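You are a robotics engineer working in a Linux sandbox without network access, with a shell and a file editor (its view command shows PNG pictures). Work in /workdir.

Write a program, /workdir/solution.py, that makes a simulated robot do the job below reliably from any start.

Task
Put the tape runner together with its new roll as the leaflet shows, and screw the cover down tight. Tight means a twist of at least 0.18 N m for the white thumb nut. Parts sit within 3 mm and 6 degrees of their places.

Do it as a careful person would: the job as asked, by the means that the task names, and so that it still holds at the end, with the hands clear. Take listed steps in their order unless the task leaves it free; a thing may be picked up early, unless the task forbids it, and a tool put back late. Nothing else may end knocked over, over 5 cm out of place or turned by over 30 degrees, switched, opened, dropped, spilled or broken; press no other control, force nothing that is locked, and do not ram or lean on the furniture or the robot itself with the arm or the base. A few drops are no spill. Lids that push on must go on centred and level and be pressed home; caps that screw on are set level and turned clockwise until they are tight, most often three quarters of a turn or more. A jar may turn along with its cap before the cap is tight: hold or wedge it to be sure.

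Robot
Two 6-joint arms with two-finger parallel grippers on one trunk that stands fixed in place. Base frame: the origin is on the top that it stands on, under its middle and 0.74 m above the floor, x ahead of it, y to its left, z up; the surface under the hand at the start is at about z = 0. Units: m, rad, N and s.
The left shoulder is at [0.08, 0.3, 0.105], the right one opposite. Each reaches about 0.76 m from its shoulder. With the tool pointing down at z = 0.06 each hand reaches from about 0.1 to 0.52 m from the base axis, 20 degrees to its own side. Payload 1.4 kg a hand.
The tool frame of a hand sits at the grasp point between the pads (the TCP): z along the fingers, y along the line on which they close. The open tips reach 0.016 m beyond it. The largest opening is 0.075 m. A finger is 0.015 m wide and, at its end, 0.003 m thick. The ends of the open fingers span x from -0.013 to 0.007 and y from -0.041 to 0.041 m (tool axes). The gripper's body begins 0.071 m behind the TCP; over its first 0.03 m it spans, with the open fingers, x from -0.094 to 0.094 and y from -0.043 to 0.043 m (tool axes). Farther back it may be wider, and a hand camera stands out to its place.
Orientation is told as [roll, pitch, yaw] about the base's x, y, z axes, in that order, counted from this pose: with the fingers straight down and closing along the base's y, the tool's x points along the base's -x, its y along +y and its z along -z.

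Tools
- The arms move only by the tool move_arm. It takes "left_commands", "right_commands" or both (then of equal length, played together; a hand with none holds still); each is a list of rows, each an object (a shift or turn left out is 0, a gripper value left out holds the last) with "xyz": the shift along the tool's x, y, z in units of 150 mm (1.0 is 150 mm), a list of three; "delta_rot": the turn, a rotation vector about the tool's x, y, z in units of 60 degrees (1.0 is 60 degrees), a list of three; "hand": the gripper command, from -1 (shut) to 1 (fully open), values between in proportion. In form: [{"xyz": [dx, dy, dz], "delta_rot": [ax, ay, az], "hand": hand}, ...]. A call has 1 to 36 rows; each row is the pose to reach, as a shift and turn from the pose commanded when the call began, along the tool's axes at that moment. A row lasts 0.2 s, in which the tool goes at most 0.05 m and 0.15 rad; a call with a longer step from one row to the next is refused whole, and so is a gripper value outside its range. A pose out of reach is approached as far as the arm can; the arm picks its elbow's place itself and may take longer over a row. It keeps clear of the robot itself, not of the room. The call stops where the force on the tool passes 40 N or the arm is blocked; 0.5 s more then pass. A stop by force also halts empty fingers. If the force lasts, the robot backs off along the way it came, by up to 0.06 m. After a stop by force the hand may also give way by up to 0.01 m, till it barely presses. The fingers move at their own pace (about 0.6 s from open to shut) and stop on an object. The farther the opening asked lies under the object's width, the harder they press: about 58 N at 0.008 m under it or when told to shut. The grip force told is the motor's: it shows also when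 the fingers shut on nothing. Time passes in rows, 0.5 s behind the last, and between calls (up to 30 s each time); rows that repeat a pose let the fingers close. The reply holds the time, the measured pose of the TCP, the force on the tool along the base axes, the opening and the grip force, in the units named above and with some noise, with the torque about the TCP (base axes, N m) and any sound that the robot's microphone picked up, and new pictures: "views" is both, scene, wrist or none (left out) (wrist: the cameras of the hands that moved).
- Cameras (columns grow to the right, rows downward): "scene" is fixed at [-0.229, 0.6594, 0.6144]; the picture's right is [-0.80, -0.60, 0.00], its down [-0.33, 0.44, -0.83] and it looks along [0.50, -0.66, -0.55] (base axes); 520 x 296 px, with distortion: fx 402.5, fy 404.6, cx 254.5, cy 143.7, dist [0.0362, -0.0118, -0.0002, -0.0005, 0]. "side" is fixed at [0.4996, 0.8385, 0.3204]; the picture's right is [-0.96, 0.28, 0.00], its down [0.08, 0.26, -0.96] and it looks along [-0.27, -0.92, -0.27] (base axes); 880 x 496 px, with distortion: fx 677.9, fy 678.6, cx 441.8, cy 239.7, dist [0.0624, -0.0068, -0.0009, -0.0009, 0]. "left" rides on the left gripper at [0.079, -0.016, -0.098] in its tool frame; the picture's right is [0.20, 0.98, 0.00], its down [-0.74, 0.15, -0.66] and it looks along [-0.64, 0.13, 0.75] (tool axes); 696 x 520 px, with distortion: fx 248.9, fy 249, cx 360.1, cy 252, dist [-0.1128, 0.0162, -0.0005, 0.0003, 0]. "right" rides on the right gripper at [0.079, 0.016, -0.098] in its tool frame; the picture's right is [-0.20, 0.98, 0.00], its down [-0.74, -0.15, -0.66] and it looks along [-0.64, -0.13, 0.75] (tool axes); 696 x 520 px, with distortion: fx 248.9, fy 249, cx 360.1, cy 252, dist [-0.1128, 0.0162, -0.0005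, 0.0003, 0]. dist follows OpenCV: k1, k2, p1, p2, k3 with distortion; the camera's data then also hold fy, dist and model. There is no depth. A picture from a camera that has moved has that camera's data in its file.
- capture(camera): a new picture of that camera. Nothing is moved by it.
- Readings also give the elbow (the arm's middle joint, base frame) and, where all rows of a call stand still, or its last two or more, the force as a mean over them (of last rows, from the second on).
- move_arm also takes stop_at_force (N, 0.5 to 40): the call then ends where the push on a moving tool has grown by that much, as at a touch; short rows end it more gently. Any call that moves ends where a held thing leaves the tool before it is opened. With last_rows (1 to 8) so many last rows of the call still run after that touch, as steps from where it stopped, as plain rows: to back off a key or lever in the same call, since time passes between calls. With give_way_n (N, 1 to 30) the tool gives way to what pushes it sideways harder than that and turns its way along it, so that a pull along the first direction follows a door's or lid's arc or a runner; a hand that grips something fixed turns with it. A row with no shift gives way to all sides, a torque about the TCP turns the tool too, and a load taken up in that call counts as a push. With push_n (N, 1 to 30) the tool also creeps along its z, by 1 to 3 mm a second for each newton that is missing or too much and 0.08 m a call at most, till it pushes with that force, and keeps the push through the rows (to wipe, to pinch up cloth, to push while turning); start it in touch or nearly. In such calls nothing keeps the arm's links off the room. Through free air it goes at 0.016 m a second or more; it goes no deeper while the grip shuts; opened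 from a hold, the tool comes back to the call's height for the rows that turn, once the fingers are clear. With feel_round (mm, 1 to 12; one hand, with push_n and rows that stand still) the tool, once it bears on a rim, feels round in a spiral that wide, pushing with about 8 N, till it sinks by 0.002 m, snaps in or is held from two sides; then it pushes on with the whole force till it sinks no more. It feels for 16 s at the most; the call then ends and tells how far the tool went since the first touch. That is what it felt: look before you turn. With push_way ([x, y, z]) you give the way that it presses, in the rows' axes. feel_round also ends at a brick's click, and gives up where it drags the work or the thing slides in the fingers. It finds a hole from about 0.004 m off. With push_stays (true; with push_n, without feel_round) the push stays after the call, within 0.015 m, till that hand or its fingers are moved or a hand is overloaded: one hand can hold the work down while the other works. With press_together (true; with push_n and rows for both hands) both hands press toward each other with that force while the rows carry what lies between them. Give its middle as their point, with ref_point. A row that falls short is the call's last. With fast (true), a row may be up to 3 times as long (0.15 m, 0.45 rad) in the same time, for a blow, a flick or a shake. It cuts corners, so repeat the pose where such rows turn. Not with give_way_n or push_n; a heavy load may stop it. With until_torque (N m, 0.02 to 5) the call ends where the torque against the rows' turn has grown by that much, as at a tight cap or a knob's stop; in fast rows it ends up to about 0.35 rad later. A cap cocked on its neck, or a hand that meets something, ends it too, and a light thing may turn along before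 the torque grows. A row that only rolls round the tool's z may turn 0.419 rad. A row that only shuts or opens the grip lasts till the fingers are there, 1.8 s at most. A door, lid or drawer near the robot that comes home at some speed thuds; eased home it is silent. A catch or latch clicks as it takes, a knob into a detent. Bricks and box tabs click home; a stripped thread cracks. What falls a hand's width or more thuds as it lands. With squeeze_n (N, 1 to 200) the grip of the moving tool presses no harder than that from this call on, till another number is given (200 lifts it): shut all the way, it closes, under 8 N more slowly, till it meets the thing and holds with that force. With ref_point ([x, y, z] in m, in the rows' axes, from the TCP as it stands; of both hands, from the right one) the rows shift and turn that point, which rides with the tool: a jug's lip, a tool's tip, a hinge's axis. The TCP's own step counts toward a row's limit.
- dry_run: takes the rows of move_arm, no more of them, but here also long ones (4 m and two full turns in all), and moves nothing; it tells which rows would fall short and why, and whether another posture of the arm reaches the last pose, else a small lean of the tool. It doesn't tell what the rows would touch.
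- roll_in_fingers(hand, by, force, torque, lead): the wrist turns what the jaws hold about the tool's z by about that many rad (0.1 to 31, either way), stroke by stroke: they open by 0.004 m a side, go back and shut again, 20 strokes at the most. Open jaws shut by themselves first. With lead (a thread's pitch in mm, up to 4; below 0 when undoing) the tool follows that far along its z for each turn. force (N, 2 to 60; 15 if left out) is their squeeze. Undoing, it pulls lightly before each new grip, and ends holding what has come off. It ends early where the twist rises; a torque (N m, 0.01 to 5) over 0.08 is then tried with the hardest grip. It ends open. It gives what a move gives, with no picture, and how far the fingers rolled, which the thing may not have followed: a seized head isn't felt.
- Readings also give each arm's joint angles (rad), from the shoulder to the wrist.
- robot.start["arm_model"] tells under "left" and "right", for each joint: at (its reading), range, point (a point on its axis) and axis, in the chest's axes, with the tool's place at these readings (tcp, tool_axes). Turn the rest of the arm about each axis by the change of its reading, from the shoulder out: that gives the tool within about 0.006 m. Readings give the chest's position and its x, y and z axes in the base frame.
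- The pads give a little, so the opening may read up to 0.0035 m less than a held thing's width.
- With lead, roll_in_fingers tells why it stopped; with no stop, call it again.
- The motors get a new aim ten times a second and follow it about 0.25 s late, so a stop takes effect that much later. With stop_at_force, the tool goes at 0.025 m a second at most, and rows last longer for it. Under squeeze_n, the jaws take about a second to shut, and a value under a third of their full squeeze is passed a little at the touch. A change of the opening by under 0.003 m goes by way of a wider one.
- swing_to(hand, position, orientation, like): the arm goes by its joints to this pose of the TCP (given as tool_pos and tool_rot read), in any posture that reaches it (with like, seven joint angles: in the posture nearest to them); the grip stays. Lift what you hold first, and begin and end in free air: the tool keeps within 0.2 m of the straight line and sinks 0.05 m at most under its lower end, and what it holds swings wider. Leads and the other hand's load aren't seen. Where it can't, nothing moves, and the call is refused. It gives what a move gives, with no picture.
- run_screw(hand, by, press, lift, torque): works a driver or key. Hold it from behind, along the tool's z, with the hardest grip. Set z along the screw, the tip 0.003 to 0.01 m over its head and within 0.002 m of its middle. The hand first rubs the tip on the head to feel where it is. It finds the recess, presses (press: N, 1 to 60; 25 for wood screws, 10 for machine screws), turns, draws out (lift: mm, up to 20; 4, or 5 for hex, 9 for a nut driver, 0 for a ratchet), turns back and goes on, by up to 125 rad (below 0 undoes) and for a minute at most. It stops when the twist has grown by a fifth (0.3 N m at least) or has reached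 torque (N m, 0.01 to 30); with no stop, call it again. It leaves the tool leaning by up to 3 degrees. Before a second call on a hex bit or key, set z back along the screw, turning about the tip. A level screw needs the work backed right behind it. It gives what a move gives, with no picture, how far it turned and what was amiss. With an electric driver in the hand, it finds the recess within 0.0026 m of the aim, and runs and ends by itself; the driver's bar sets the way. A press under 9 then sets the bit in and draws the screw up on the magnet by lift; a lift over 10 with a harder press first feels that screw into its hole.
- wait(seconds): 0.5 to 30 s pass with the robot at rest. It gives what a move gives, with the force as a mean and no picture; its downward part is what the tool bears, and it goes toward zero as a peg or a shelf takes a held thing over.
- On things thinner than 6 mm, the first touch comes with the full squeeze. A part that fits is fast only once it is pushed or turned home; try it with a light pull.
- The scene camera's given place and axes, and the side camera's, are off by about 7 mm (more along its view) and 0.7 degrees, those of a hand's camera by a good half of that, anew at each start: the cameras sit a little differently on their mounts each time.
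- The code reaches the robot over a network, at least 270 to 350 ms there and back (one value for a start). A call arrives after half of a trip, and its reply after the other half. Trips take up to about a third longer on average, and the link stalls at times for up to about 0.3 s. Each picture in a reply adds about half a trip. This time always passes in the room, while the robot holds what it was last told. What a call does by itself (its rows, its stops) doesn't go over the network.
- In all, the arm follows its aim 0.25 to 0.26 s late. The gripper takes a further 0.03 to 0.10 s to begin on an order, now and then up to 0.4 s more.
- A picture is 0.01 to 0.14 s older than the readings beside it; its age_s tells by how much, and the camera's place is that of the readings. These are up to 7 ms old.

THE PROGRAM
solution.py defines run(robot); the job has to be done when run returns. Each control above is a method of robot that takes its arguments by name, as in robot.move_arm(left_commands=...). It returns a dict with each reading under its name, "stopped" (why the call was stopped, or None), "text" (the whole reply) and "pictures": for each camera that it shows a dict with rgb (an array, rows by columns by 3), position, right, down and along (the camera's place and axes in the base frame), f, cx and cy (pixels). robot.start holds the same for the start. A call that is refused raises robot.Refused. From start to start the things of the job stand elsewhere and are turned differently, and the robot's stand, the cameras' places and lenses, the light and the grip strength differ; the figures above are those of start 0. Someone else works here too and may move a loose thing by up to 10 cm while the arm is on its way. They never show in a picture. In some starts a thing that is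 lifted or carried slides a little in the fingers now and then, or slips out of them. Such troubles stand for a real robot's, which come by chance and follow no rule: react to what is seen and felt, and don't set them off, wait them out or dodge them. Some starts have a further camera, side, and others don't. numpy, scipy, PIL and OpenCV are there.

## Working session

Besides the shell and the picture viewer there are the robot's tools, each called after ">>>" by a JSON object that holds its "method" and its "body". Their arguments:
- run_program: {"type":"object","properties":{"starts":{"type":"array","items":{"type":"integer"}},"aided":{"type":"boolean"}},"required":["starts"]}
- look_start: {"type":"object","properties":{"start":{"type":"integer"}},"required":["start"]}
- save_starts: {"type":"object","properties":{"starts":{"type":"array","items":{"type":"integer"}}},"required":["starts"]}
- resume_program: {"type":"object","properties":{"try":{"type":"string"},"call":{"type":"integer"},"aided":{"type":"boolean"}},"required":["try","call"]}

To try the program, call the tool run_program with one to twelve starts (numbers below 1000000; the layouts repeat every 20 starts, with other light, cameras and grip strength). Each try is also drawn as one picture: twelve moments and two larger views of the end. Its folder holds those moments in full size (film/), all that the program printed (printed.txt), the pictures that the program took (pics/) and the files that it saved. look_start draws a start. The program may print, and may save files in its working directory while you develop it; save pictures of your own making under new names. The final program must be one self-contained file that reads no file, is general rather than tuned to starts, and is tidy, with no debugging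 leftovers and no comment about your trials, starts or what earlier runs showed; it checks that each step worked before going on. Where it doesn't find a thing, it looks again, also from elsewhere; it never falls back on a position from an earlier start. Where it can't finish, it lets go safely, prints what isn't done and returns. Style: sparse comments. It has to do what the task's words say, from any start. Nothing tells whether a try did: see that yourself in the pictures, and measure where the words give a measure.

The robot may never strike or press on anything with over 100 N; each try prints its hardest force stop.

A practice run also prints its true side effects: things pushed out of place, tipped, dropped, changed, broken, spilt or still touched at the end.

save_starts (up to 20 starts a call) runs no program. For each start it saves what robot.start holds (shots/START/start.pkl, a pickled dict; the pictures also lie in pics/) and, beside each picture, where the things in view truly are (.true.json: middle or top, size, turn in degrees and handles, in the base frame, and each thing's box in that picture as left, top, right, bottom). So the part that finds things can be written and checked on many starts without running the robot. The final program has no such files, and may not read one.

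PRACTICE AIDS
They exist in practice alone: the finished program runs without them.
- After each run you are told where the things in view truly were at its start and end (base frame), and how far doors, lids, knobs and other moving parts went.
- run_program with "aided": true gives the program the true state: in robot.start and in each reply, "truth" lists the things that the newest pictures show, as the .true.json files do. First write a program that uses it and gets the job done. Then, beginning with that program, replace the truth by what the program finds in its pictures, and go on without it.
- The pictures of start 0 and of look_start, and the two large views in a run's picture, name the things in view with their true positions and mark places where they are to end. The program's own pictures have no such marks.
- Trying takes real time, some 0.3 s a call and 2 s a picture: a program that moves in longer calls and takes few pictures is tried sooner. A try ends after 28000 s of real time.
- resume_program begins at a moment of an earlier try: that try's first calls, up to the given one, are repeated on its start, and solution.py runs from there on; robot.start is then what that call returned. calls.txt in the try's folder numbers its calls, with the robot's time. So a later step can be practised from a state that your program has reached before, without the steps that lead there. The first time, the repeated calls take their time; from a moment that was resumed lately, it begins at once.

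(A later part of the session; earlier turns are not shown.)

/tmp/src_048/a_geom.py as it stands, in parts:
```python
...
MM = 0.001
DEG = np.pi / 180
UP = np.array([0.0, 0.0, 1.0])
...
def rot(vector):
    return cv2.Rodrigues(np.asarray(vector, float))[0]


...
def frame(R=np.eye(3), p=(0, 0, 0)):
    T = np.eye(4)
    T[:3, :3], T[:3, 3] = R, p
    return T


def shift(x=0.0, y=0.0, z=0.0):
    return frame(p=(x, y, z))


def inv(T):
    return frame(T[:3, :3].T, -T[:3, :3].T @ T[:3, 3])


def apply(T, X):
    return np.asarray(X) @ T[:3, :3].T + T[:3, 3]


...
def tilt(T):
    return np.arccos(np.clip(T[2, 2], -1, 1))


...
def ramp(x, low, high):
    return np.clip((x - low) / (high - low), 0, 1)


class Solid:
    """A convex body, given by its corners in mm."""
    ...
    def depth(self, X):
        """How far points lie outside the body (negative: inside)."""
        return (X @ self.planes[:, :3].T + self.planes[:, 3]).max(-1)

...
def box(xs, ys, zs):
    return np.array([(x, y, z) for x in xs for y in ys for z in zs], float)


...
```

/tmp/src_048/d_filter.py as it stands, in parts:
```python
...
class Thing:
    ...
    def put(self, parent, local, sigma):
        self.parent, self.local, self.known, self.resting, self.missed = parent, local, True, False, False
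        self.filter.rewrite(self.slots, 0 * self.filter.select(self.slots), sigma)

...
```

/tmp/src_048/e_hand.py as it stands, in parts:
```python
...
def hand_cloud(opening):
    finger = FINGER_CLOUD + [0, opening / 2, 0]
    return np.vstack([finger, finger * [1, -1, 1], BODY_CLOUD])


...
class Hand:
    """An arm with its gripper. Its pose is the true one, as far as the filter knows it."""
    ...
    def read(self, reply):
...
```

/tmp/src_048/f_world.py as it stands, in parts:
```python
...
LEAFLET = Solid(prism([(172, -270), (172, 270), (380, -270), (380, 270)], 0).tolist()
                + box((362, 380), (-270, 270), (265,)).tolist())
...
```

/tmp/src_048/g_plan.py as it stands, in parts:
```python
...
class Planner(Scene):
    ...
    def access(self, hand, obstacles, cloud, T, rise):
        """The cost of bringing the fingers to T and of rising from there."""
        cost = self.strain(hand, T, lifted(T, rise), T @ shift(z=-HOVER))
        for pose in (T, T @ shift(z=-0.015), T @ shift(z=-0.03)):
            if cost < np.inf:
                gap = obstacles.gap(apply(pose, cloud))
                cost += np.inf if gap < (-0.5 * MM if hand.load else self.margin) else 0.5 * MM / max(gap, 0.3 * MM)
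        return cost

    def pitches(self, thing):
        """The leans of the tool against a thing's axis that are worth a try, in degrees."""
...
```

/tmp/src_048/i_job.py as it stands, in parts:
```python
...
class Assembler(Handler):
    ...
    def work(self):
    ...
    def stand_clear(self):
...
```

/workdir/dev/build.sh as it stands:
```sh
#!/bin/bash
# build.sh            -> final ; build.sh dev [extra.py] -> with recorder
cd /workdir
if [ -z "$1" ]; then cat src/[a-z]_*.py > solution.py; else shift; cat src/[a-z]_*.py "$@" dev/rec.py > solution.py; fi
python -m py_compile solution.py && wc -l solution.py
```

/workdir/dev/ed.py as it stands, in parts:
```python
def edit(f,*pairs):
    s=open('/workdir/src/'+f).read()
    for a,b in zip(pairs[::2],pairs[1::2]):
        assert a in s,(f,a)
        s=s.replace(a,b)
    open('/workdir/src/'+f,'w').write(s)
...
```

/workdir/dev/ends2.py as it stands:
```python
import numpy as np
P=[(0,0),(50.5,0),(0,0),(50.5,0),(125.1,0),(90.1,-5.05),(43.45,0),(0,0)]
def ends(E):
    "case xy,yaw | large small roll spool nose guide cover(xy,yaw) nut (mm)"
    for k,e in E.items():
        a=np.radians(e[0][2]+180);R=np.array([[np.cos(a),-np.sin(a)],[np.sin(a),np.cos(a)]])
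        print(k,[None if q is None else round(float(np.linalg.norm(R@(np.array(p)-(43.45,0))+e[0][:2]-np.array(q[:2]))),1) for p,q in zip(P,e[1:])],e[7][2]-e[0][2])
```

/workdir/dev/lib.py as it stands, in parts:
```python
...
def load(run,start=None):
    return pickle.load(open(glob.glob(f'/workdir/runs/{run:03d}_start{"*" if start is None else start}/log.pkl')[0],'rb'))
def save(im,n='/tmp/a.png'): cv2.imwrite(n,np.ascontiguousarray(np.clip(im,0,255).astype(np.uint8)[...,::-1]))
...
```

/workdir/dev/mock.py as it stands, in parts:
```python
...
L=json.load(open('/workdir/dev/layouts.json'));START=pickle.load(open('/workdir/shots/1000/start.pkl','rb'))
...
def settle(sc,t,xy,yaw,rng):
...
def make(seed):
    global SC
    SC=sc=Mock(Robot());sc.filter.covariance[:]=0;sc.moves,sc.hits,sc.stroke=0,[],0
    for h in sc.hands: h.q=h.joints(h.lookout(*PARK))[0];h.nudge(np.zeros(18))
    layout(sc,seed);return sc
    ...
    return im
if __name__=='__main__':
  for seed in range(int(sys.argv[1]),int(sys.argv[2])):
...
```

View /tmp/a.png

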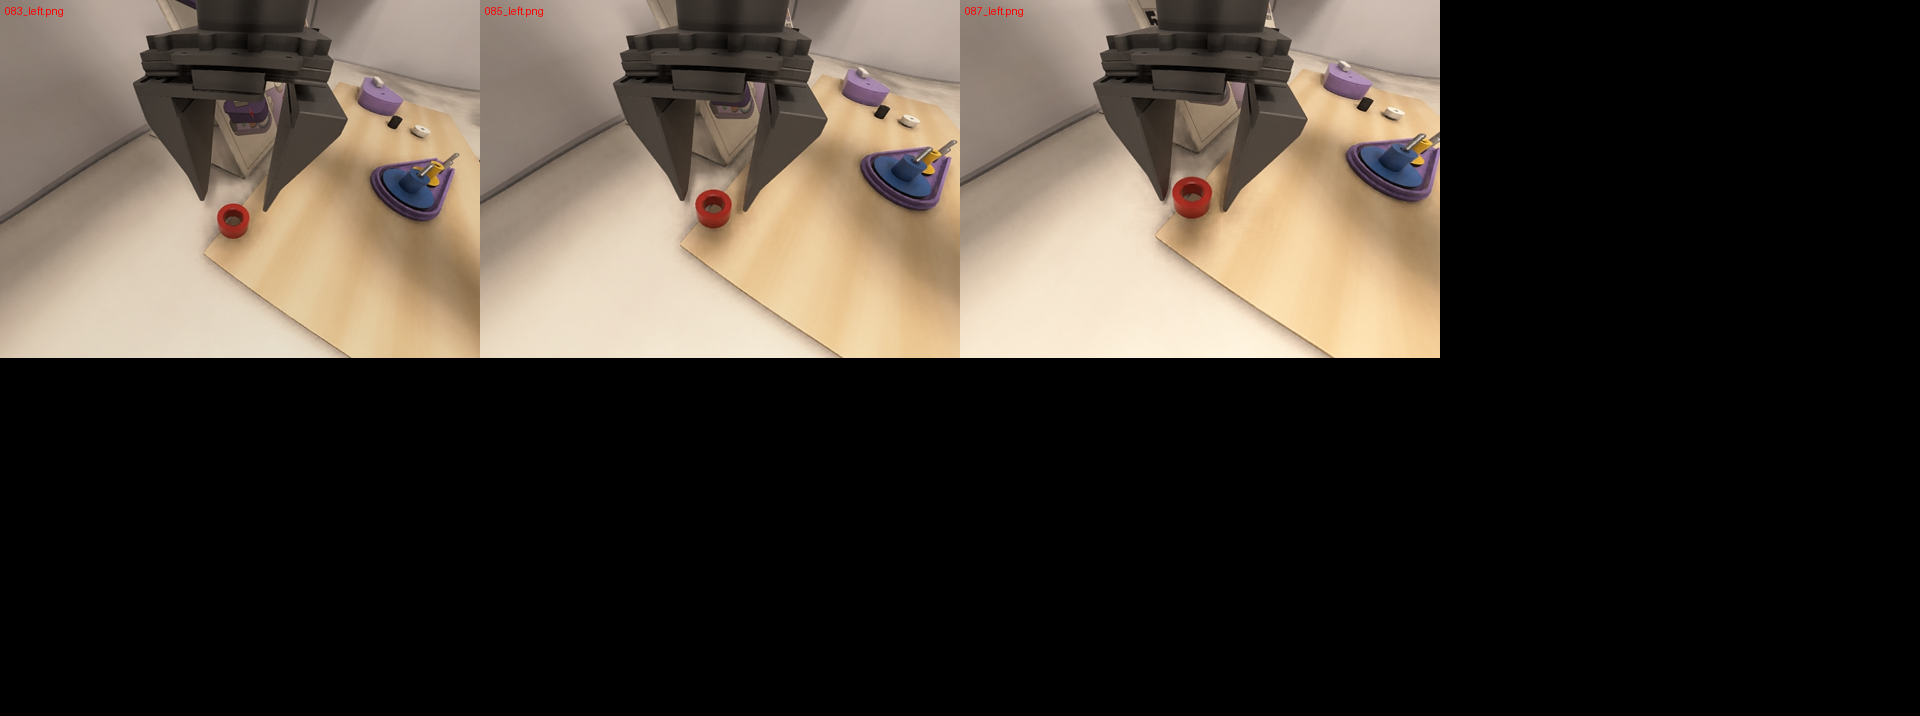

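```bash
cd /workdir && export OMP_NUM_THREADS=1 && cat > dev/t_leaf.py <<'EOF'
# the planner on the 20 real layouts with perfect sight; how near the hands come to the true leaflet
import sys
src=open('/workdir/dev/mock.py').read()
exec(src[:src.index("if __name__")])
TRUE={}
for s in range(1000,1020):
    for f in glob.glob(f'/workdir/shots/{s}/**/*.true.json',recursive=True):
        d=json.load(open(f)); d=d if isinstance(d,list) else d.get('things',d)
        for t in d:
            if 'leaflet' in t['name']: TRUE[s%20]=t
REAL=Solid(np.vstack([box((-96.5,),(-210,210),(0,3)),box((92,96.5),(-210,210),(265,)),box((96.5,),(-210,210),(0,))]))
def layout(sc,k):
    l=L[str(k)];rng=np.random.default_rng(0)
    sc.board.put(None,frame(rot(UP*(l['board']['yaw']+90)*DEG),np.r_[l['board']['centre'][:2],0]),np.zeros(6));sc.board.resting=True
    class R0:
        lying=False
        def random(s): return 0 if s.lying else 1
    for t in sc.things:
        e=l[t.name];r=R0();r.lying='roller' in t.name and e['tilt']>60
        T=settle(sc,t,np.array(e['centre'][:2]),(e['yaw']+180)*DEG,r)
        if T is None: T=shift(*e['centre'][:2],0)
        t.put(None,T,np.zeros(6));t.resting=tilt(T)<.01 or tilt(T)>1.5;t.stale=True
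f0=follow
def follow2(h,poses,opening=None,**o):
    r=f0(h,poses,opening,**o);cl=h.load and np.vstack([hand_cloud(h.opening),apply(h.load.local,h.load.shape.cloud)]);cl=hand_cloud(h.opening) if h.load is None else cl
    d=min(REAL.depth(apply(inv(LEAF)@T,cl)).min() for T in poses)
    NEAR.append((round(d*1000),sys._getframe(3).f_code.co_name,sys._getframe(4).f_code.co_name,tuple((poses[-1][:3,3]*1000).round().astype(int).tolist())));return r
Hand.follow=follow2
for k in map(int,sys.argv[1:]):
    t=TRUE[k];LEAF=frame(rot(UP*(t['yaw']+90)*DEG),np.r_[t['centre'][:2],0]);NEAR=[]
    out=io.StringIO();sc=make(k)
    with contextlib.redirect_stdout(out): sc.work();sc.stand_clear()
    print(k,'OK' if sc.tight else 'FAIL','moves',sc.moves,min(NEAR),flush=True)
EOF
(python dev/t_leaf.py 0 1 2 3 4 5 6 7 8 9 > /tmp/l1.txt 2>&1 &); python dev/t_leaf.py 10 11 12 13 14 15 16 17 18 19 > /tmp/l2.txt 2>&1; sleep 15; cat /tmp/l1.txt /tmp/l2.txt
```

```text
0 OK moves 8 (14, 'pick', 'take', (458, 335, 35))
1 OK moves 9 (25, 'pick', 'take', (481, 158, 28))
2 OK moves 9 (8, 'pick', 'take', (500, 149, 28))
3 OK moves 9 (39, 'pick', 'take', (448, 144, 33))
4 OK moves 11 (46, 'travel', 'present', (346, 61, 115))
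5 OK moves 9 (22, 'pick', 'take', (421, 232, 35))
6 OK moves 9 (11, 'pick', 'take', (497, -165, 35))
7 OK moves 9 (27, 'travel', 'present', (350, -7, 115))
8 OK moves 9 (45, 'travel', 'inspect', (453, -154, 51))
9 OK moves 9 (41, 'travel', 'present', (335, -7, 115))
10 OK moves 10 (28, 'pick', 'take', (460, 188, 28))
11 OK moves 11 (42, 'travel', 'present', (346, 61, 115))
12 OK moves 9 (19, 'pick', 'take', (475, -126, 28))
13 OK moves 9 (1, 'pick', 'take', (458, 203, 28))
14 OK moves 12 (6, 'pick', 'take', (529, -124, 19))
15 OK moves 11 (9, 'pick', 'take', (486, 355, 27))
16 OK moves 9 (45, 'travel', 'present', (342, -42, 115))
17 OK moves 9 (47, 'travel', 'inspect', (408, 194, 62))
18 OK moves 8 (39, 'pick', 'take', (457, 146, 28))
19 OK moves 9 (33, 'pick', 'take', (480, 47, 27))
```

```bash
cd /workdir && export OMP_NUM_THREADS=1 && python - <<'EOF'
exec(open('dev/ed.py').read())
edit('g_plan.py',"""else 0.5 * MM / max(gap, 0.3 * MM)
        return cost
""","""else 0.5 * MM / max(gap, 0.3 * MM)
        # The leaflet's place is known only roughly, so it gets a wide berth where that can be had.
        return cost + 3 * ramp(LEAFLET.depth(apply(inv(self.board.pose) @ T, cloud)).min(), 0.03, 0)
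""")
EOF
(python dev/t_leaf.py 0 1 2 3 4 5 6 7 8 9 > /tmp/l1.txt 2>&1 &); python dev/t_leaf.py 10 11 12 13 14 15 16 17 18 19 > /tmp/l2.txt 2>&1; sleep 15; cat /tmp/l1.txt /tmp/l2.txt
```

```text
0 OK moves 8 (33, 'pick', 'take', (421, 48, 35))
1 OK moves 9 (25, 'pick', 'take', (481, 158, 28))
2 OK moves 9 (26, 'travel', 'present', (273, 12, 66))
3 OK moves 9 (39, 'pick', 'take', (448, 144, 33))
4 OK moves 11 (46, 'travel', 'present', (346, 61, 115))
5 OK moves 9 (22, 'pick', 'take', (421, 232, 35))
6 OK moves 9 (27, 'pick', 'take', (496, -166, 34))
7 OK moves 9 (27, 'travel', 'present', (350, -7, 115))
8 OK moves 9 (45, 'travel', 'inspect', (453, -154, 51))
9 OK moves 9 (41, 'travel', 'present', (335, -7, 115))
10 OK moves 10 (28, 'pick', 'take', (460, 188, 28))
11 OK moves 11 (42, 'travel', 'present', (346, 61, 115))
12 OK moves 9 (24, 'pick', 'take', (475, -125, 28))
13 OK moves 9 (24, 'travel', 'take', (442, 203, 67))
14 OK moves 12 (6, 'pick', 'take', (529, -124, 19))
15 OK moves 11 (20, 'travel', 'inspect', (450, 288, 47))
16 OK moves 9 (45, 'travel', 'present', (342, -42, 115))
17 OK moves 9 (47, 'travel', 'inspect', (408, 194, 62))
18 OK moves 8 (39, 'pick', 'take', (457, 146, 28))
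19 OK moves 9 (33, 'pick', 'take', (480, 47, 27))
```

```bash
cd /workdir && export OMP_NUM_THREADS=1 && awk 'length>120 {print FILENAME": "FNR}' src/*.py; dev/build.sh && cp solution.py /tmp/solution_050.py && rm -rf /tmp/src_050 && cp -r src /tmp/src_050; (nohup python dev/mock.py 80 150 > /tmp/m1.txt 2>&1 &)
```

```text
2222 solution.py
```

>>> {"method": "run_program", "body": {"starts": [293,282,294,295,286,280,292,276,277,278,279,281]}}

```text
start 293: the program ran to its end; ended at 761 s after 370 calls; force stops 0; side effects: none; picture: runs/050_start293/film.png
truly, at the start (base frame, m): tape runner case middle [0.188, -0.047, 0.033], turned 159.0 degrees; large drive wheel middle [0.309, 0.181, 0.021], turned -99.0 degrees; small drive wheel middle [0.214, 0.194, 0.021], turned 92.0 degrees; new tape roll middle [0.163, 0.102, 0.013], turned -149.0 degrees; red winding spool middle [0.459, 0.201, 0.016], turned -157.0 degrees; black nose roller middle [0.32, -0.15, 0.018], turned 100.0 degrees; green guide roller middle [0.162, -0.143, 0.01], turned -142.0 degrees; tape runner cover middle [0.367, -0.277, 0.031], turned 106.0 degrees; white thumb nut middle [0.27, -0.156, 0.015], turned -115.0 degrees; runner project board middle [0.32, -0.06, 0.004], turned -90.0 degrees; leaflet middle [0.587, -0.068, 0.133], turned -88.0 degrees
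truly, at the end (base frame, m): tape runner case middle [0.251, 0.023, 0.033], turned 42.0 degrees; large drive wheel middle [0.284, 0.052, 0.026], turned -143.0 degrees; small drive wheel middle [0.246, 0.019, 0.026], turned 51.0 degrees; red winding spool middle [0.247, 0.019, 0.026], turned 144.0 degrees; black nose roller middle [0.191, -0.032, 0.023], turned 117.0 degrees; green guide roller middle [0.214, -0.004, 0.023], turned -114.0 degrees; tape runner cover middle [0.252, 0.023, 0.035], turned 42.0 degrees; white thumb nut middle [0.283, 0.053, 0.051], turned 112.0 degrees; runner project board middle [0.32, -0.06, 0.004], turned -90.0 degrees; yellow gift box middle [0.32, 0.718, 0.035], turned -81.0 degrees; leaflet middle [0.587, -0.068, 0.133], turned -88.0 degrees
Setback: the right hand was stopped: stopped in row 8 (right hand): the held thing left the tool; the commanded pose is now the measured one.
The thumb nut has slipped out.
The thumb nut takes 0.38 N m more than in running down.
The tape runner is put together and its cover is screwed down tight.

start 282: the program ran to its end; ended at 723 s after 375 calls; force stops 0; side effects: none; picture: runs/050_start282/film.png
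truly, at the start (base frame, m): tape runner case middle [0.223, -0.006, 0.033], turned -47.0 degrees; large drive wheel middle [0.301, 0.399, 0.013], turned -77.0 degrees; small drive wheel middle [0.305, 0.126, 0.021], turned -55.0 degrees; new tape roll middle [0.199, 0.199, 0.012], turned -53.0 degrees; red winding spool middle [0.504, 0.148, 0.016], turned 95.0 degrees; black nose roller middle [0.234, -0.303, 0.01], turned -92.0 degrees; green guide roller middle [0.223, -0.161, 0.018], turned -169.0 degrees; tape runner cover middle [0.424, -0.2, 0.031], turned -65.0 degrees; white thumb nut middle [0.295, -0.176, 0.015], turned -114.0 degrees; runner project board middle [0.362, 0.036, 0.004], turned -91.0 degrees; leaflet middle [0.638, 0.027, 0.133], turned -89.0 degrees
truly, at the end (base frame, m): tape runner case middle [0.288, -0.007, 0.033], turned -63.0 degrees; large drive wheel middle [0.308, -0.046, 0.026], turned -170.0 degrees; small drive wheel middle [0.285, -0.002, 0.026], turned -72.0 degrees; new tape roll middle [0.308, -0.047, 0.026], turned -115.0 degrees; red winding spool middle [0.285, -0.002, 0.026], turned 48.0 degrees; black nose roller middle [0.251, 0.065, 0.023], turned 72.0 degrees; green guide roller middle [0.271, 0.037, 0.023], turned 177.0 degrees; tape runner cover middle [0.288, -0.007, 0.035], turned -63.0 degrees; white thumb nut middle [0.308, -0.046, 0.051], turned -168.0 degrees; runner project board middle [0.362, 0.036, 0.004], turned -91.0 degrees
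The thumb nut takes 0.36 N m more than in running down.
The tape runner is put together and its cover is screwed down tight.

start 294: the program ran to its end; ended at 832 s after 425 calls; force stops 0; side effects: none; picture: runs/050_start294/film.png
truly, at the start (base frame, m): tape runner case middle [0.238, -0.012, 0.033], turned 63.0 degrees; large drive wheel middle [0.438, 0.15, 0.021], turned -84.0 degrees; small drive wheel middle [0.289, 0.231, 0.021], turned -174.0 degrees; new tape roll middle [0.537, 0.332, 0.008], turned 28.0 degrees; red winding spool middle [0.494, 0.218, 0.016], turned -115.0 degrees; black nose roller middle [0.425, 0.065, 0.018], turned -70.0 degrees; green guide roller middle [0.531, -0.124, 0.007], turned -82.0 degrees; tape runner cover middle [0.445, -0.121, 0.031], turned -90.0 degrees; white thumb nut middle [0.262, -0.205, 0.015], turned -16.0 degrees; runner project board middle [0.37, -0.01, 0.004], turned -90.0 degrees; leaflet middle [0.643, 0.001, 0.133], turned -90.0 degrees
truly, at the end (base frame, m): tape runner case middle [0.289, 0.005, 0.033], turned -64.0 degrees; large drive wheel middle [0.309, -0.035, 0.026], turned -119.0 degrees; small drive wheel middle [0.286, 0.011, 0.026], turned 139.0 degrees; new tape roll middle [0.308, -0.036, 0.026], turned -66.0 degrees; red winding spool middle [0.285, 0.011, 0.026], turned -163.0 degrees; black nose roller middle [0.253, 0.078, 0.023], turned -87.0 degrees; green guide roller middle [0.274, 0.048, 0.023], turned -163.0 degrees; tape runner cover middle [0.289, 0.004, 0.035], turned -64.0 degrees; white thumb nut middle [0.309, -0.034, 0.051], turned -20.0 degrees; runner project board middle [0.37, -0.01, 0.004], turned -90.0 degrees
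Setback: the nose roller is no longer where it was.
The thumb nut takes 0.37 N m more than in running down.
The tape runner is put together and its cover is screwed down tight.

start 295: the program ran to its end; ended at 735 s after 381 calls; force stops 0; side effects: none; picture: runs/050_start295/film.png
truly, at the start (base frame, m): tape runner case middle [0.161, -0.012, 0.031], turned -93.0 degrees; large drive wheel middle [0.486, 0.354, 0.013], turned -49.0 degrees; small drive wheel middle [0.421, 0.117, 0.021], turned -165.0 degrees; new tape roll middle [0.345, 0.055, 0.016], turned -79.0 degrees; red winding spool middle [0.291, 0.155, 0.016], turned 86.0 degrees; black nose roller middle [0.164, -0.138, 0.009], turned -94.0 degrees; green guide roller middle [0.257, -0.003, 0.018], turned -110.0 degrees; tape runner cover middle [0.28, -0.241, 0.031], turned 80.0 degrees; white thumb nut middle [0.174, -0.249, 0.012], turned -125.0 degrees; runner project board middle [0.322, 0.024, 0.004], turned -89.0 degrees; leaflet middle [0.59, 0.039, 0.133], turned -89.0 degrees
truly, at the end (base frame, m): tape runner case middle [0.298, -0.079, 0.033], turned 18.0 degrees; large drive wheel middle [0.339, -0.066, 0.026], turned -107.0 degrees; small drive wheel middle [0.292, -0.08, 0.026], turned 166.0 degrees; new tape roll middle [0.339, -0.066, 0.026], turned -92.0 degrees; red winding spool middle [0.292, -0.08, 0.026], turned 74.0 degrees; black nose roller middle [0.221, -0.103, 0.023], turned -154.0 degrees; green guide roller middle [0.253, -0.088, 0.023], turned -136.0 degrees; tape runner cover middle [0.298, -0.078, 0.035], turned 17.0 degrees; white thumb nut middle [0.34, -0.066, 0.051], turned -122.0 degrees; runner project board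 middle [0.322, 0.024, 0.004], turned -89.0 degrees
The thumb nut takes 0.41 N m more than in running down.
The tape runner is put together and its cover is screwed down tight.

start 286: the program ran to its end; ended at 744 s after 375 calls; force stops 0; side effects: none; picture: runs/050_start286/film.png
truly, at the start (base frame, m): tape runner case middle [0.205, 0.052, 0.031], turned 8.0 degrees; large drive wheel middle [0.366, 0.253, 0.021], turned -118.0 degrees; small drive wheel middle [0.501, -0.164, 0.021], turned 169.0 degrees; new tape roll middle [0.244, 0.239, 0.016], turned 46.0 degrees; red winding spool middle [0.426, 0.163, 0.016], turned -70.0 degrees; black nose roller middle [0.348, -0.066, 0.018], turned 1.0 degrees; green guide roller middle [0.385, -0.2, 0.018], turned -50.0 degrees; tape runner cover middle [0.315, -0.347, 0.023], turned -8.0 degrees; white thumb nut middle [0.3, -0.113, 0.015], turned -128.0 degrees; runner project board middle [0.375, 0.0, 0.004], turned -90.0 degrees; leaflet middle [0.635, -0.01, 0.133], turned -90.0 degrees
truly, at the end (base frame, m): tape runner case middle [0.278, 0.015, 0.033], turned 48.0 degrees; large drive wheel middle [0.307, 0.047, 0.026], turned -131.0 degrees; small drive wheel middle [0.273, 0.01, 0.026], turned -161.0 degrees; new tape roll middle [0.307, 0.047, 0.026], turned -57.0 degrees; red winding spool middle [0.273, 0.011, 0.026], turned -96.0 degrees; black nose roller middle [0.224, -0.045, 0.023], turned 19.0 degrees; green guide roller middle [0.243, -0.016, 0.023], turned -33.0 degrees; tape runner cover middle [0.278, 0.015, 0.035], turned 48.0 degrees; white thumb nut middle [0.307, 0.048, 0.051], turned -159.0 degrees; runner project board middle [0.375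, 0.0, 0.004], turned -90.0 degrees
The thumb nut takes 0.32 N m more than in running down.
The tape runner is put together and its cover is screwed down tight.

start 280: the program ran to its end; ended at 688 s after 335 calls; force stops 0; side effects: none; picture: runs/050_start280/film.png
truly, at the start (base frame, m): tape runner case middle [0.28, 0.048, 0.033], turned -90.0 degrees; large drive wheel middle [0.424, 0.046, 0.021], turned -133.0 degrees; small drive wheel middle [0.459, 0.333, 0.021], turned -79.0 degrees; new tape roll middle [0.21, 0.296, 0.016], turned 146.0 degrees; red winding spool middle [0.384, 0.203, 0.016], turned -56.0 degrees; black nose roller middle [0.195, -0.03, 0.018], turned 76.0 degrees; green guide roller middle [0.16, -0.185, 0.01], turned -94.0 degrees; tape runner cover middle [0.366, -0.196, 0.031], turned -122.0 degrees; white thumb nut middle [0.229, -0.09, 0.015], turned 99.0 degrees; runner project board middle [0.32, 0.04, 0.004], turned -90.0 degrees; leaflet middle [0.586, 0.045, 0.133], turned -90.0 degrees
truly, at the end (base frame, m): tape runner case middle [0.276, 0.049, 0.033], turned -92.0 degrees; large drive wheel middle [0.275, 0.005, 0.026], turned -149.0 degrees; small drive wheel middle [0.276, 0.056, 0.026], turned -138.0 degrees; new tape roll middle [0.276, 0.005, 0.026], turned 37.0 degrees; red winding spool middle [0.277, 0.055, 0.026], turned -104.0 degrees; black nose roller middle [0.278, 0.13, 0.023], turned 73.0 degrees; green guide roller middle [0.283, 0.095, 0.023], turned -50.0 degrees; tape runner cover middle [0.276, 0.048, 0.035], turned -92.0 degrees; white thumb nut middle [0.275, 0.005, 0.051], turned 120.0 degrees; runner project board middle [0.32, 0.04, 0.004],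 turned -90.0 degrees
The thumb nut takes 0.36 N m more than in running down.
The tape runner is put together and its cover is screwed down tight.

start 292: the program ran to its end; ended at 689 s after 347 calls; force stops 0; side effects: none; picture: runs/050_start292/film.png
truly, at the start (base frame, m): tape runner case middle [0.23, -0.002, 0.033], turned -61.0 degrees; large drive wheel middle [0.435, 0.04, 0.021], turned -123.0 degrees; small drive wheel middle [0.339, 0.347, 0.013], turned -35.0 degrees; new tape roll middle [0.379, -0.072, 0.016], turned 98.0 degrees; red winding spool middle [0.342, 0.13, 0.016], turned 110.0 degrees; black nose roller middle [0.265, -0.359, 0.01], turned -47.0 degrees; green guide roller middle [0.231, -0.302, 0.018], turned 134.0 degrees; tape runner cover middle [0.434, -0.267, 0.031], turned 66.0 degrees; white thumb nut middle [0.479, -0.124, 0.015], turned -52.0 degrees; runner project board middle [0.37, -0.01, 0.004], turned -90.0 degrees; leaflet middle [0.628, -0.007, 0.133], turned -90.0 degrees
truly, at the end (base frame, m): tape runner case middle [0.254, 0.019, 0.033], turned 70.0 degrees; large drive wheel middle [0.269, 0.06, 0.026], turned -143.0 degrees; small drive wheel middle [0.251, 0.013, 0.026], turned -106.0 degrees; red winding spool middle [0.252, 0.013, 0.026], turned 61.0 degrees; black nose roller middle [0.226, -0.057, 0.023], turned 51.0 degrees; green guide roller middle [0.234, -0.023, 0.023], turned -158.0 degrees; tape runner cover middle [0.253, 0.019, 0.035], turned 70.0 degrees; white thumb nut middle [0.269, 0.06, 0.051], turned -51.0 degrees; runner project board middle [0.37, -0.01, 0.004], turned -90.0 degrees
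The thumb nut takes 0.35 N m more than in running down.
The tape runner is put together and its cover is screwed down tight.

start 276: the program ran to its end; ended at 682 s after 353 calls; force stops 0; side effects: none; picture: runs/050_start276/film.png
truly, at the start (base frame, m): tape runner case middle [0.197, -0.037, 0.031], turned -12.0 degrees; large drive wheel middle [0.214, 0.279, 0.019], turned -28.0 degrees; small drive wheel middle [0.444, 0.103, 0.021], turned 36.0 degrees; new tape roll middle [0.355, 0.186, 0.016], turned 84.0 degrees; red winding spool middle [0.231, 0.089, 0.016], turned -168.0 degrees; black nose roller middle [0.241, -0.315, 0.01], turned 21.0 degrees; green guide roller middle [0.27, -0.144, 0.018], turned -91.0 degrees; tape runner cover middle [0.445, -0.071, 0.031], turned -90.0 degrees; white thumb nut middle [0.342, -0.147, 0.015], turned -118.0 degrees; runner project board middle [0.37, 0.04, 0.004], turned -90.0 degrees; leaflet middle [0.634, 0.102, 0.133], turned -91.0 degrees
truly, at the end (base frame, m): tape runner case middle [0.285, -0.025, 0.033], turned -85.0 degrees; large drive wheel middle [0.289, -0.069, 0.026], turned 127.0 degrees; small drive wheel middle [0.284, -0.018, 0.026], turned 12.0 degrees; new tape roll middle [0.29, -0.069, 0.026], turned 30.0 degrees; red winding spool middle [0.285, -0.017, 0.026], turned 166.0 degrees; black nose roller middle [0.277, 0.056, 0.023], turned 160.0 degrees; green guide roller middle [0.286, 0.022, 0.023], turned -41.0 degrees; tape runner cover middle [0.285, -0.025, 0.035], turned -85.0 degrees; white thumb nut middle [0.289, -0.069, 0.051], turned -147.0 degrees; runner project board middle [0.37, 0.04, 0.004], turned -90.0 degrees
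The thumb nut takes 0.35 N m more than in running down.
The tape runner is put together and its cover is screwed down tight.

start 277: the program ran to its end; ended at 709 s after 351 calls; force stops 0; side effects: none; picture: runs/050_start277/film.png
truly, at the start (base frame, m): tape runner case middle [0.214, -0.02, 0.033], turned -37.0 degrees; large drive wheel middle [0.168, 0.149, 0.02], turned -157.0 degrees; small drive wheel middle [0.364, 0.192, 0.021], turned 79.0 degrees; new tape roll middle [0.319, 0.309, 0.008], turned -133.0 degrees; red winding spool middle [0.332, 0.128, 0.016], turned -157.0 degrees; black nose roller middle [0.234, -0.267, 0.018], turned 51.0 degrees; green guide roller middle [0.24, -0.153, 0.018], turned 61.0 degrees; tape runner cover middle [0.387, -0.197, 0.031], turned 103.0 degrees; white thumb nut middle [0.235, -0.211, 0.015], turned 11.0 degrees; leaflet middle [0.582, -0.079, 0.133], turned -89.0 degrees; runner project board middle [0.312, -0.042, 0.004], turned -91.0 degrees
truly, at the end (base frame, m): tape runner case middle [0.207, 0.019, 0.033], turned 55.0 degrees; large drive wheel middle [0.231, 0.055, 0.026], turned 123.0 degrees; small drive wheel middle [0.202, 0.014, 0.026], turned 14.0 degrees; new tape roll middle [0.232, 0.054, 0.026], turned 84.0 degrees; red winding spool middle [0.202, 0.013, 0.026], turned 138.0 degrees; black nose roller middle [0.16, -0.047, 0.023], turned 122.0 degrees; green guide roller middle [0.176, -0.016, 0.023], turned 57.0 degrees; tape runner cover middle [0.206, 0.019, 0.035], turned 55.0 degrees; white thumb nut middle [0.232, 0.055, 0.051], turned 17.0 degrees; runner project board middle [0.312, -0.042, 0.004], turned -91.0 degrees; yellow gift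 box middle [0.32, 0.718, 0.035], turned -81.0 degrees; leaflet middle [0.582, -0.079, 0.133], turned -89.0 degrees
The thumb nut takes 0.33 N m more than in running down.
The tape runner is put together and its cover is screwed down tight.

start 278: the program ran to its end; ended at 658 s after 328 calls; force stops 0; side effects: none; picture: runs/050_start278/film.png
truly, at the start (base frame, m): tape runner case middle [0.33, -0.002, 0.033], turned -90.0 degrees; large drive wheel middle [0.347, 0.329, 0.013], turned -63.0 degrees; small drive wheel middle [0.248, -0.106, 0.021], turned 167.0 degrees; new tape roll middle [0.47, 0.228, 0.016], turned 159.0 degrees; red winding spool middle [0.461, 0.144, 0.016], turned -10.0 degrees; black nose roller middle [0.202, 0.028, 0.01], turned 124.0 degrees; green guide roller middle [0.226, -0.052, 0.018], turned -8.0 degrees; tape runner cover middle [0.445, -0.121, 0.031], turned -90.0 degrees; white thumb nut middle [0.426, -0.255, 0.015], turned -138.0 degrees; runner project board middle [0.37, -0.01, 0.004], turned -90.0 degrees; leaflet middle [0.635, -0.01, 0.133], turned -90.0 degrees
truly, at the end (base frame, m): tape runner case middle [0.331, -0.013, 0.033], turned -101.0 degrees; large drive wheel middle [0.323, -0.056, 0.026], turned -134.0 degrees; small drive wheel middle [0.332, -0.006, 0.026], turned 94.0 degrees; new tape roll middle [0.323, -0.056, 0.026], turned 101.0 degrees; red winding spool middle [0.332, -0.006, 0.026], turned -37.0 degrees; black nose roller middle [0.347, 0.067, 0.023], turned 68.0 degrees; green guide roller middle [0.345, 0.031, 0.023], turned -4.0 degrees; tape runner cover middle [0.33, -0.013, 0.035], turned -101.0 degrees; white thumb nut middle [0.322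, -0.056, 0.051], turned -154.0 degrees; runner project board middle [0.37, -0.01, 0.004], turned -90.0 degrees
The thumb nut takes 0.32 N m more than in running down.
The tape runner is put together and its cover is screwed down tight.

start 279: the program ran to its end; ended at 729 s after 358 calls; force stops 0; side effects: none; picture: runs/050_start279/film.png
truly, at the start (base frame, m): tape runner case middle [0.417, 0.193, 0.033], turned 97.0 degrees; large drive wheel middle [0.458, 0.424, 0.021], turned -86.0 degrees; small drive wheel middle [0.441, 0.344, 0.021], turned -98.0 degrees; new tape roll middle [0.342, 0.521, 0.008], turned -108.0 degrees; red winding spool middle [0.352, 0.061, 0.016], turned -102.0 degrees; black nose roller middle [0.274, 0.26, 0.018], turned -9.0 degrees; green guide roller middle [0.142, 0.174, 0.01], turned -12.0 degrees; tape runner cover middle [0.401, -0.099, 0.031], turned -72.0 degrees; white thumb nut middle [0.485, 0.045, 0.015], turned -85.0 degrees; runner project board middle [0.37, 0.14, 0.004], turned -90.0 degrees; leaflet middle [0.633, 0.223, 0.133], turned -90.0 degrees
truly, at the end (base frame, m): tape runner case middle [0.28, -0.025, 0.033], turned -85.0 degrees; large drive wheel middle [0.284, -0.068, 0.026], turned -170.0 degrees; small drive wheel middle [0.279, -0.018, 0.026], turned -152.0 degrees; new tape roll middle [0.285, -0.068, 0.026], turned 138.0 degrees; red winding spool middle [0.28, -0.018, 0.026], turned -112.0 degrees; black nose roller middle [0.272, 0.057, 0.023], turned -95.0 degrees; tape runner cover middle [0.28, -0.025, 0.035], turned -84.0 degrees; white thumb nut middle [0.284, -0.068, 0.051], turned -148.0 degrees; runner project board middle [0.37,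 0.139, 0.004], turned -90.0 degrees; leaflet middle [0.633, 0.223, 0.133], turned -90.0 degrees
Setback: the spool is no longer where it was.
The thumb nut takes 0.34 N m more than in running down.
The tape runner is put together and its cover is screwed down tight.

start 281: the program ran to its end; ended at 673 s after 334 calls; force stops 0; side effects: none; picture: runs/050_start281/film.png
truly, at the start (base frame, m): tape runner case middle [0.212, -0.035, 0.031], turned -84.0 degrees; large drive wheel middle [0.244, 0.287, 0.021], turned -77.0 degrees; small drive wheel middle [0.337, 0.302, 0.021], turned 70.0 degrees; new tape roll middle [0.485, 0.158, 0.016], turned 4.0 degrees; red winding spool middle [0.458, 0.324, 0.016], turned 146.0 degrees; black nose roller middle [0.382, 0.171, 0.018], turned -33.0 degrees; green guide roller middle [0.456, 0.109, 0.018], turned -79.0 degrees; tape runner cover middle [0.445, -0.021, 0.031], turned -90.0 degrees; white thumb nut middle [0.164, -0.171, 0.007], turned 165.0 degrees; runner project board middle [0.37, 0.09, 0.004], turned -90.0 degrees; leaflet middle [0.633, 0.11, 0.133], turned -91.0 degrees
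truly, at the end (base frame, m): tape runner case middle [0.279, -0.024, 0.033], turned -82.0 degrees; large drive wheel middle [0.286, -0.067, 0.026], turned -160.0 degrees; small drive wheel middle [0.279, -0.017, 0.026], turned 47.0 degrees; new tape roll middle [0.286, -0.067, 0.026], turned -48.0 degrees; red winding spool middle [0.279, -0.017, 0.026], turned 93.0 degrees; black nose roller middle [0.268, 0.057, 0.023], turned -89.0 degrees; green guide roller middle [0.278, 0.023, 0.023], turned -101.0 degrees; tape runner cover middle [0.28, -0.025, 0.035], turned -82.0 degrees; white thumb nut middle [0.285, -0.067, 0.051], turned 151.0 degrees; runner project board middle [0.37, 0.09, 0.004], turned -90.0 degrees
The thumb nut takes 0.35 N m more than in running down.
The tape runner is put together and its cover is screwed down tight.
```

```bash
cd /workdir; cat /tmp/m1.txt | grep -v "\[\] \[\] 0" | cut -c1-200; wc -l < /tmp/m1.txt; python - <<'EOF'
exec(open('dev/ends2.py').read())
ends({293:((251,23,42),(284,52),(246,19),None,(247,19),(191,-32),(214,-4),(252,23,42),(283,53)),
282:((288,-7,-63),(308,-46),(285,-2),(308,-47),(285,-2),(251,65),(271,37),(288,-7,-63),(308,-46)),
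294:((289,5,-64),(309,-35),(286,11),(308,-36),(285,11),(253,78),(274,48),(289,4,-64),(309,-34)),
295:((298,-79,18),(339,-66),(292,-80),(339,-66),(292,-80),(221,-103),(253,-88),(298,-78,17),(340,-66)),
286:((278,15,48),(307,47),(273,10),(307,47),(273,11),(224,-45),(243,-16),(278,15,48),(307,48)),
280:((276,49,-92),(275,5),(276,56),(276,5),(277,55),(278,130),(283,95),(276,48,-92),(275,5)),
292:((254,19,70),(269,60),(251,13),None,(252,13),(226,-57),(234,-23),(253,19,70),(269,60)),
276:((285,-25,-85),(289,-69),(284,-18),(290,-69),(285,-17),(277,56),(286,22),(285,-25,-85),(289,-69)),
277:((207,19,55),(231,55),(202,14),(232,54),(202,13),(160,-47),(176,-16),(206,19,55),(232,55)),
278:((331,-13,-101),(323,-56),(332,-6),(323,-56),(332,-6),(347,67),(345,31),(330,-13,-101),(322,-56)),
279:((280,-25,-85),(284,-68),(279,-18),(285,-68),(280,-18),(272,57),None,(280,-25,-84),(284,-68)),
281:((279,-24,-82),(286,-67),(279,-17),(286,-67),(279,-17),(268,57),(278,23),(280,-25,-82),(285,-67))})
EOF
cat > dev/open_case.py <<'EOF'
# open_case.py RUN START...: the last hand picture that shows the filled case before the cover, and the last picture
import sys,glob,numpy as np,cv2
from PIL import Image, ImageDraw
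W,H=480,358;S=sys.argv[2:];im=Image.new("RGB",(W*len(S),H*2))
for i,s in enumerate(S):
    fs=sorted(glob.glob(f'/workdir/runs/{sys.argv[1]}_start{s}/pics/*_[lr]*.png'))
    def count(f):
        a=np.array(Image.open(f).convert('RGB')).astype(float)+8;r=np.log(a[...,0]/a[...,1]);b=np.log(a[...,2]/a[...,1])
        return min(((r<-.3)&(b<-.1)).sum(),((r>.6)&(r+b>.3)).sum(),((b-r>.6)&(r<-.1)).sum())
    c=[count(f) for f in fs];k=max(j for j in range(len(fs)) if c[j]>120)
    for j,f in enumerate((fs[k],fs[-1])):
        t=Image.open(f).convert("RGB").rotate(180).resize((W,H));ImageDraw.Draw(t).text((5,5),s+' '+f.split('/')[-1],fill="red");im.paste(t,(i*W,j*H))
im.save("/tmp/a.png")
EOF
python dev/open_case.py 050 292 293 279
```

```text
108 OK 8 moves 10 stroke 21 cpu 75 [] ['the nose roller is not where it seemed.'] 3 
54
293 [0.7, 0.8, None, 1.4, 0.8, 1.1, 1.0, 1.0] 0
282 [0.4, 1.3, 1.3, 1.3, 0.8, 0.4, 0.0, 0.4] 0
294 [1.3, 0.3, 1.9, 1.0, 0.4, 1.5, 1.0, 1.0] 0
295 [0.5, 1.4, 0.5, 1.4, 1.4, 1.1, 1.0, 0.8] -1
286 [0.3, 0.4, 0.3, 1.3, 0.9, 0.3, 0.0, 0.7] 0
280 [0.8, 0.3, 1.6, 1.3, 1.0, 0.6, 1.0, 0.8] 0
292 [0.2, 0.9, None, 0.7, 0.7, 0.7, 1.0, 0.2] 0
276 [0.7, 0.4, 1.4, 1.2, 0.9, 0.1, 0.0, 0.7] 0
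277 [1.0, 1.2, 0.6, 1.0, 0.9, 0.3, 1.0, 0.4] 0
278 [0.5, 0.4, 0.5, 0.4, 0.4, 0.8, 1.0, 0.8] 0
279 [0.4, 0.4, 1.2, 0.6, 1.1, None, 0.0, 0.4] 1
281 [1.0, 1.0, 1.0, 1.0, 0.4, 0.5, 1.4, 0.1] 0
```

View /tmp/a.png

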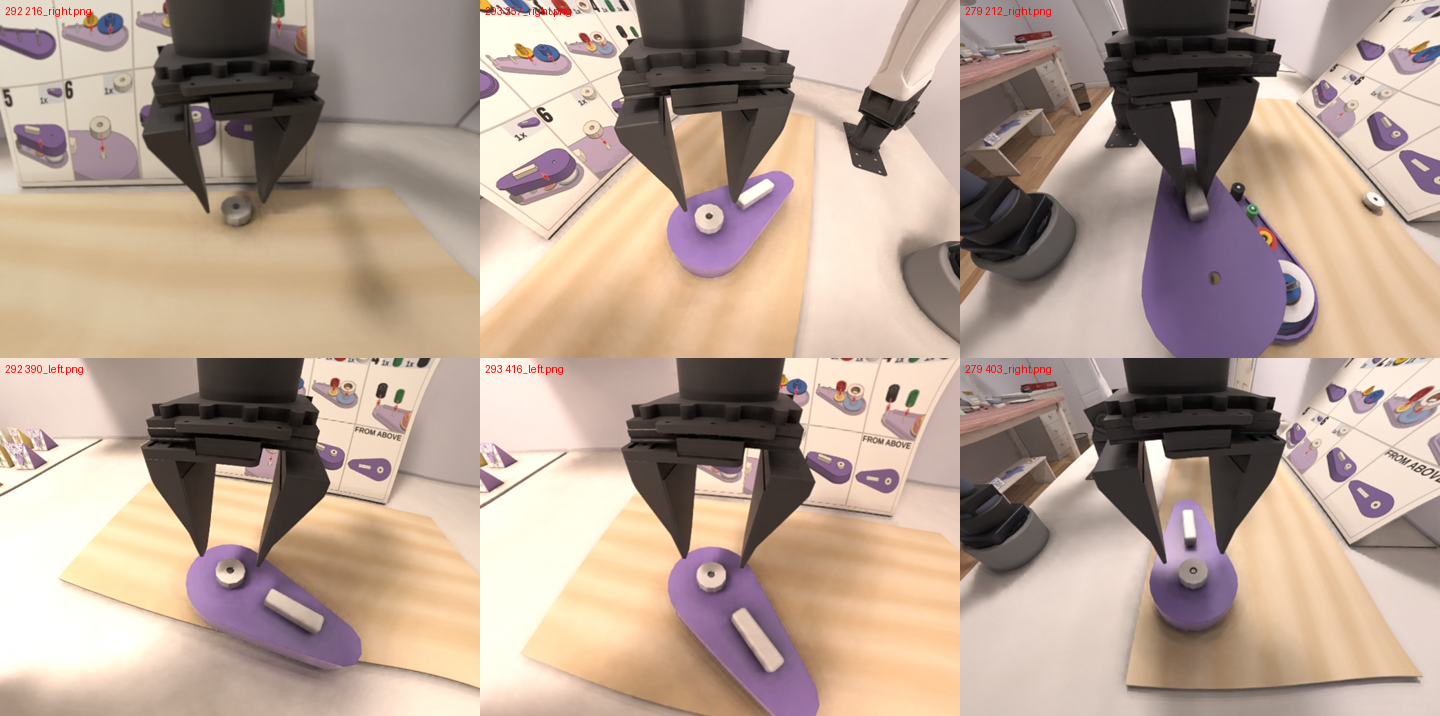

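```bash
cd /workdir && python - <<'EOF'
import glob
from PIL import Image, ImageDraw
W,H=380,284;im=Image.new("RGB",(W*5,H*4))
for r,(s,a,b) in enumerate(((292,178,204),(293,180,206))):
    fs=[f for f in sorted(glob.glob(f'runs/050_start{s}/pics/*_[lr]*.png')) if a<=int(f.split('/')[-1][:3])<=b][:10]
    for i,f in enumerate(fs):
        t=Image.open(f).convert("RGB").rotate(180).resize((W,H));ImageDraw.Draw(t).text((5,5),f"{s} "+f.split('/')[-1],fill="red");im.paste(t,((i%5)*W,(2*r+i//5)*H))
im.save("/tmp/a.png")
EOF
```

```text
(no output)
```

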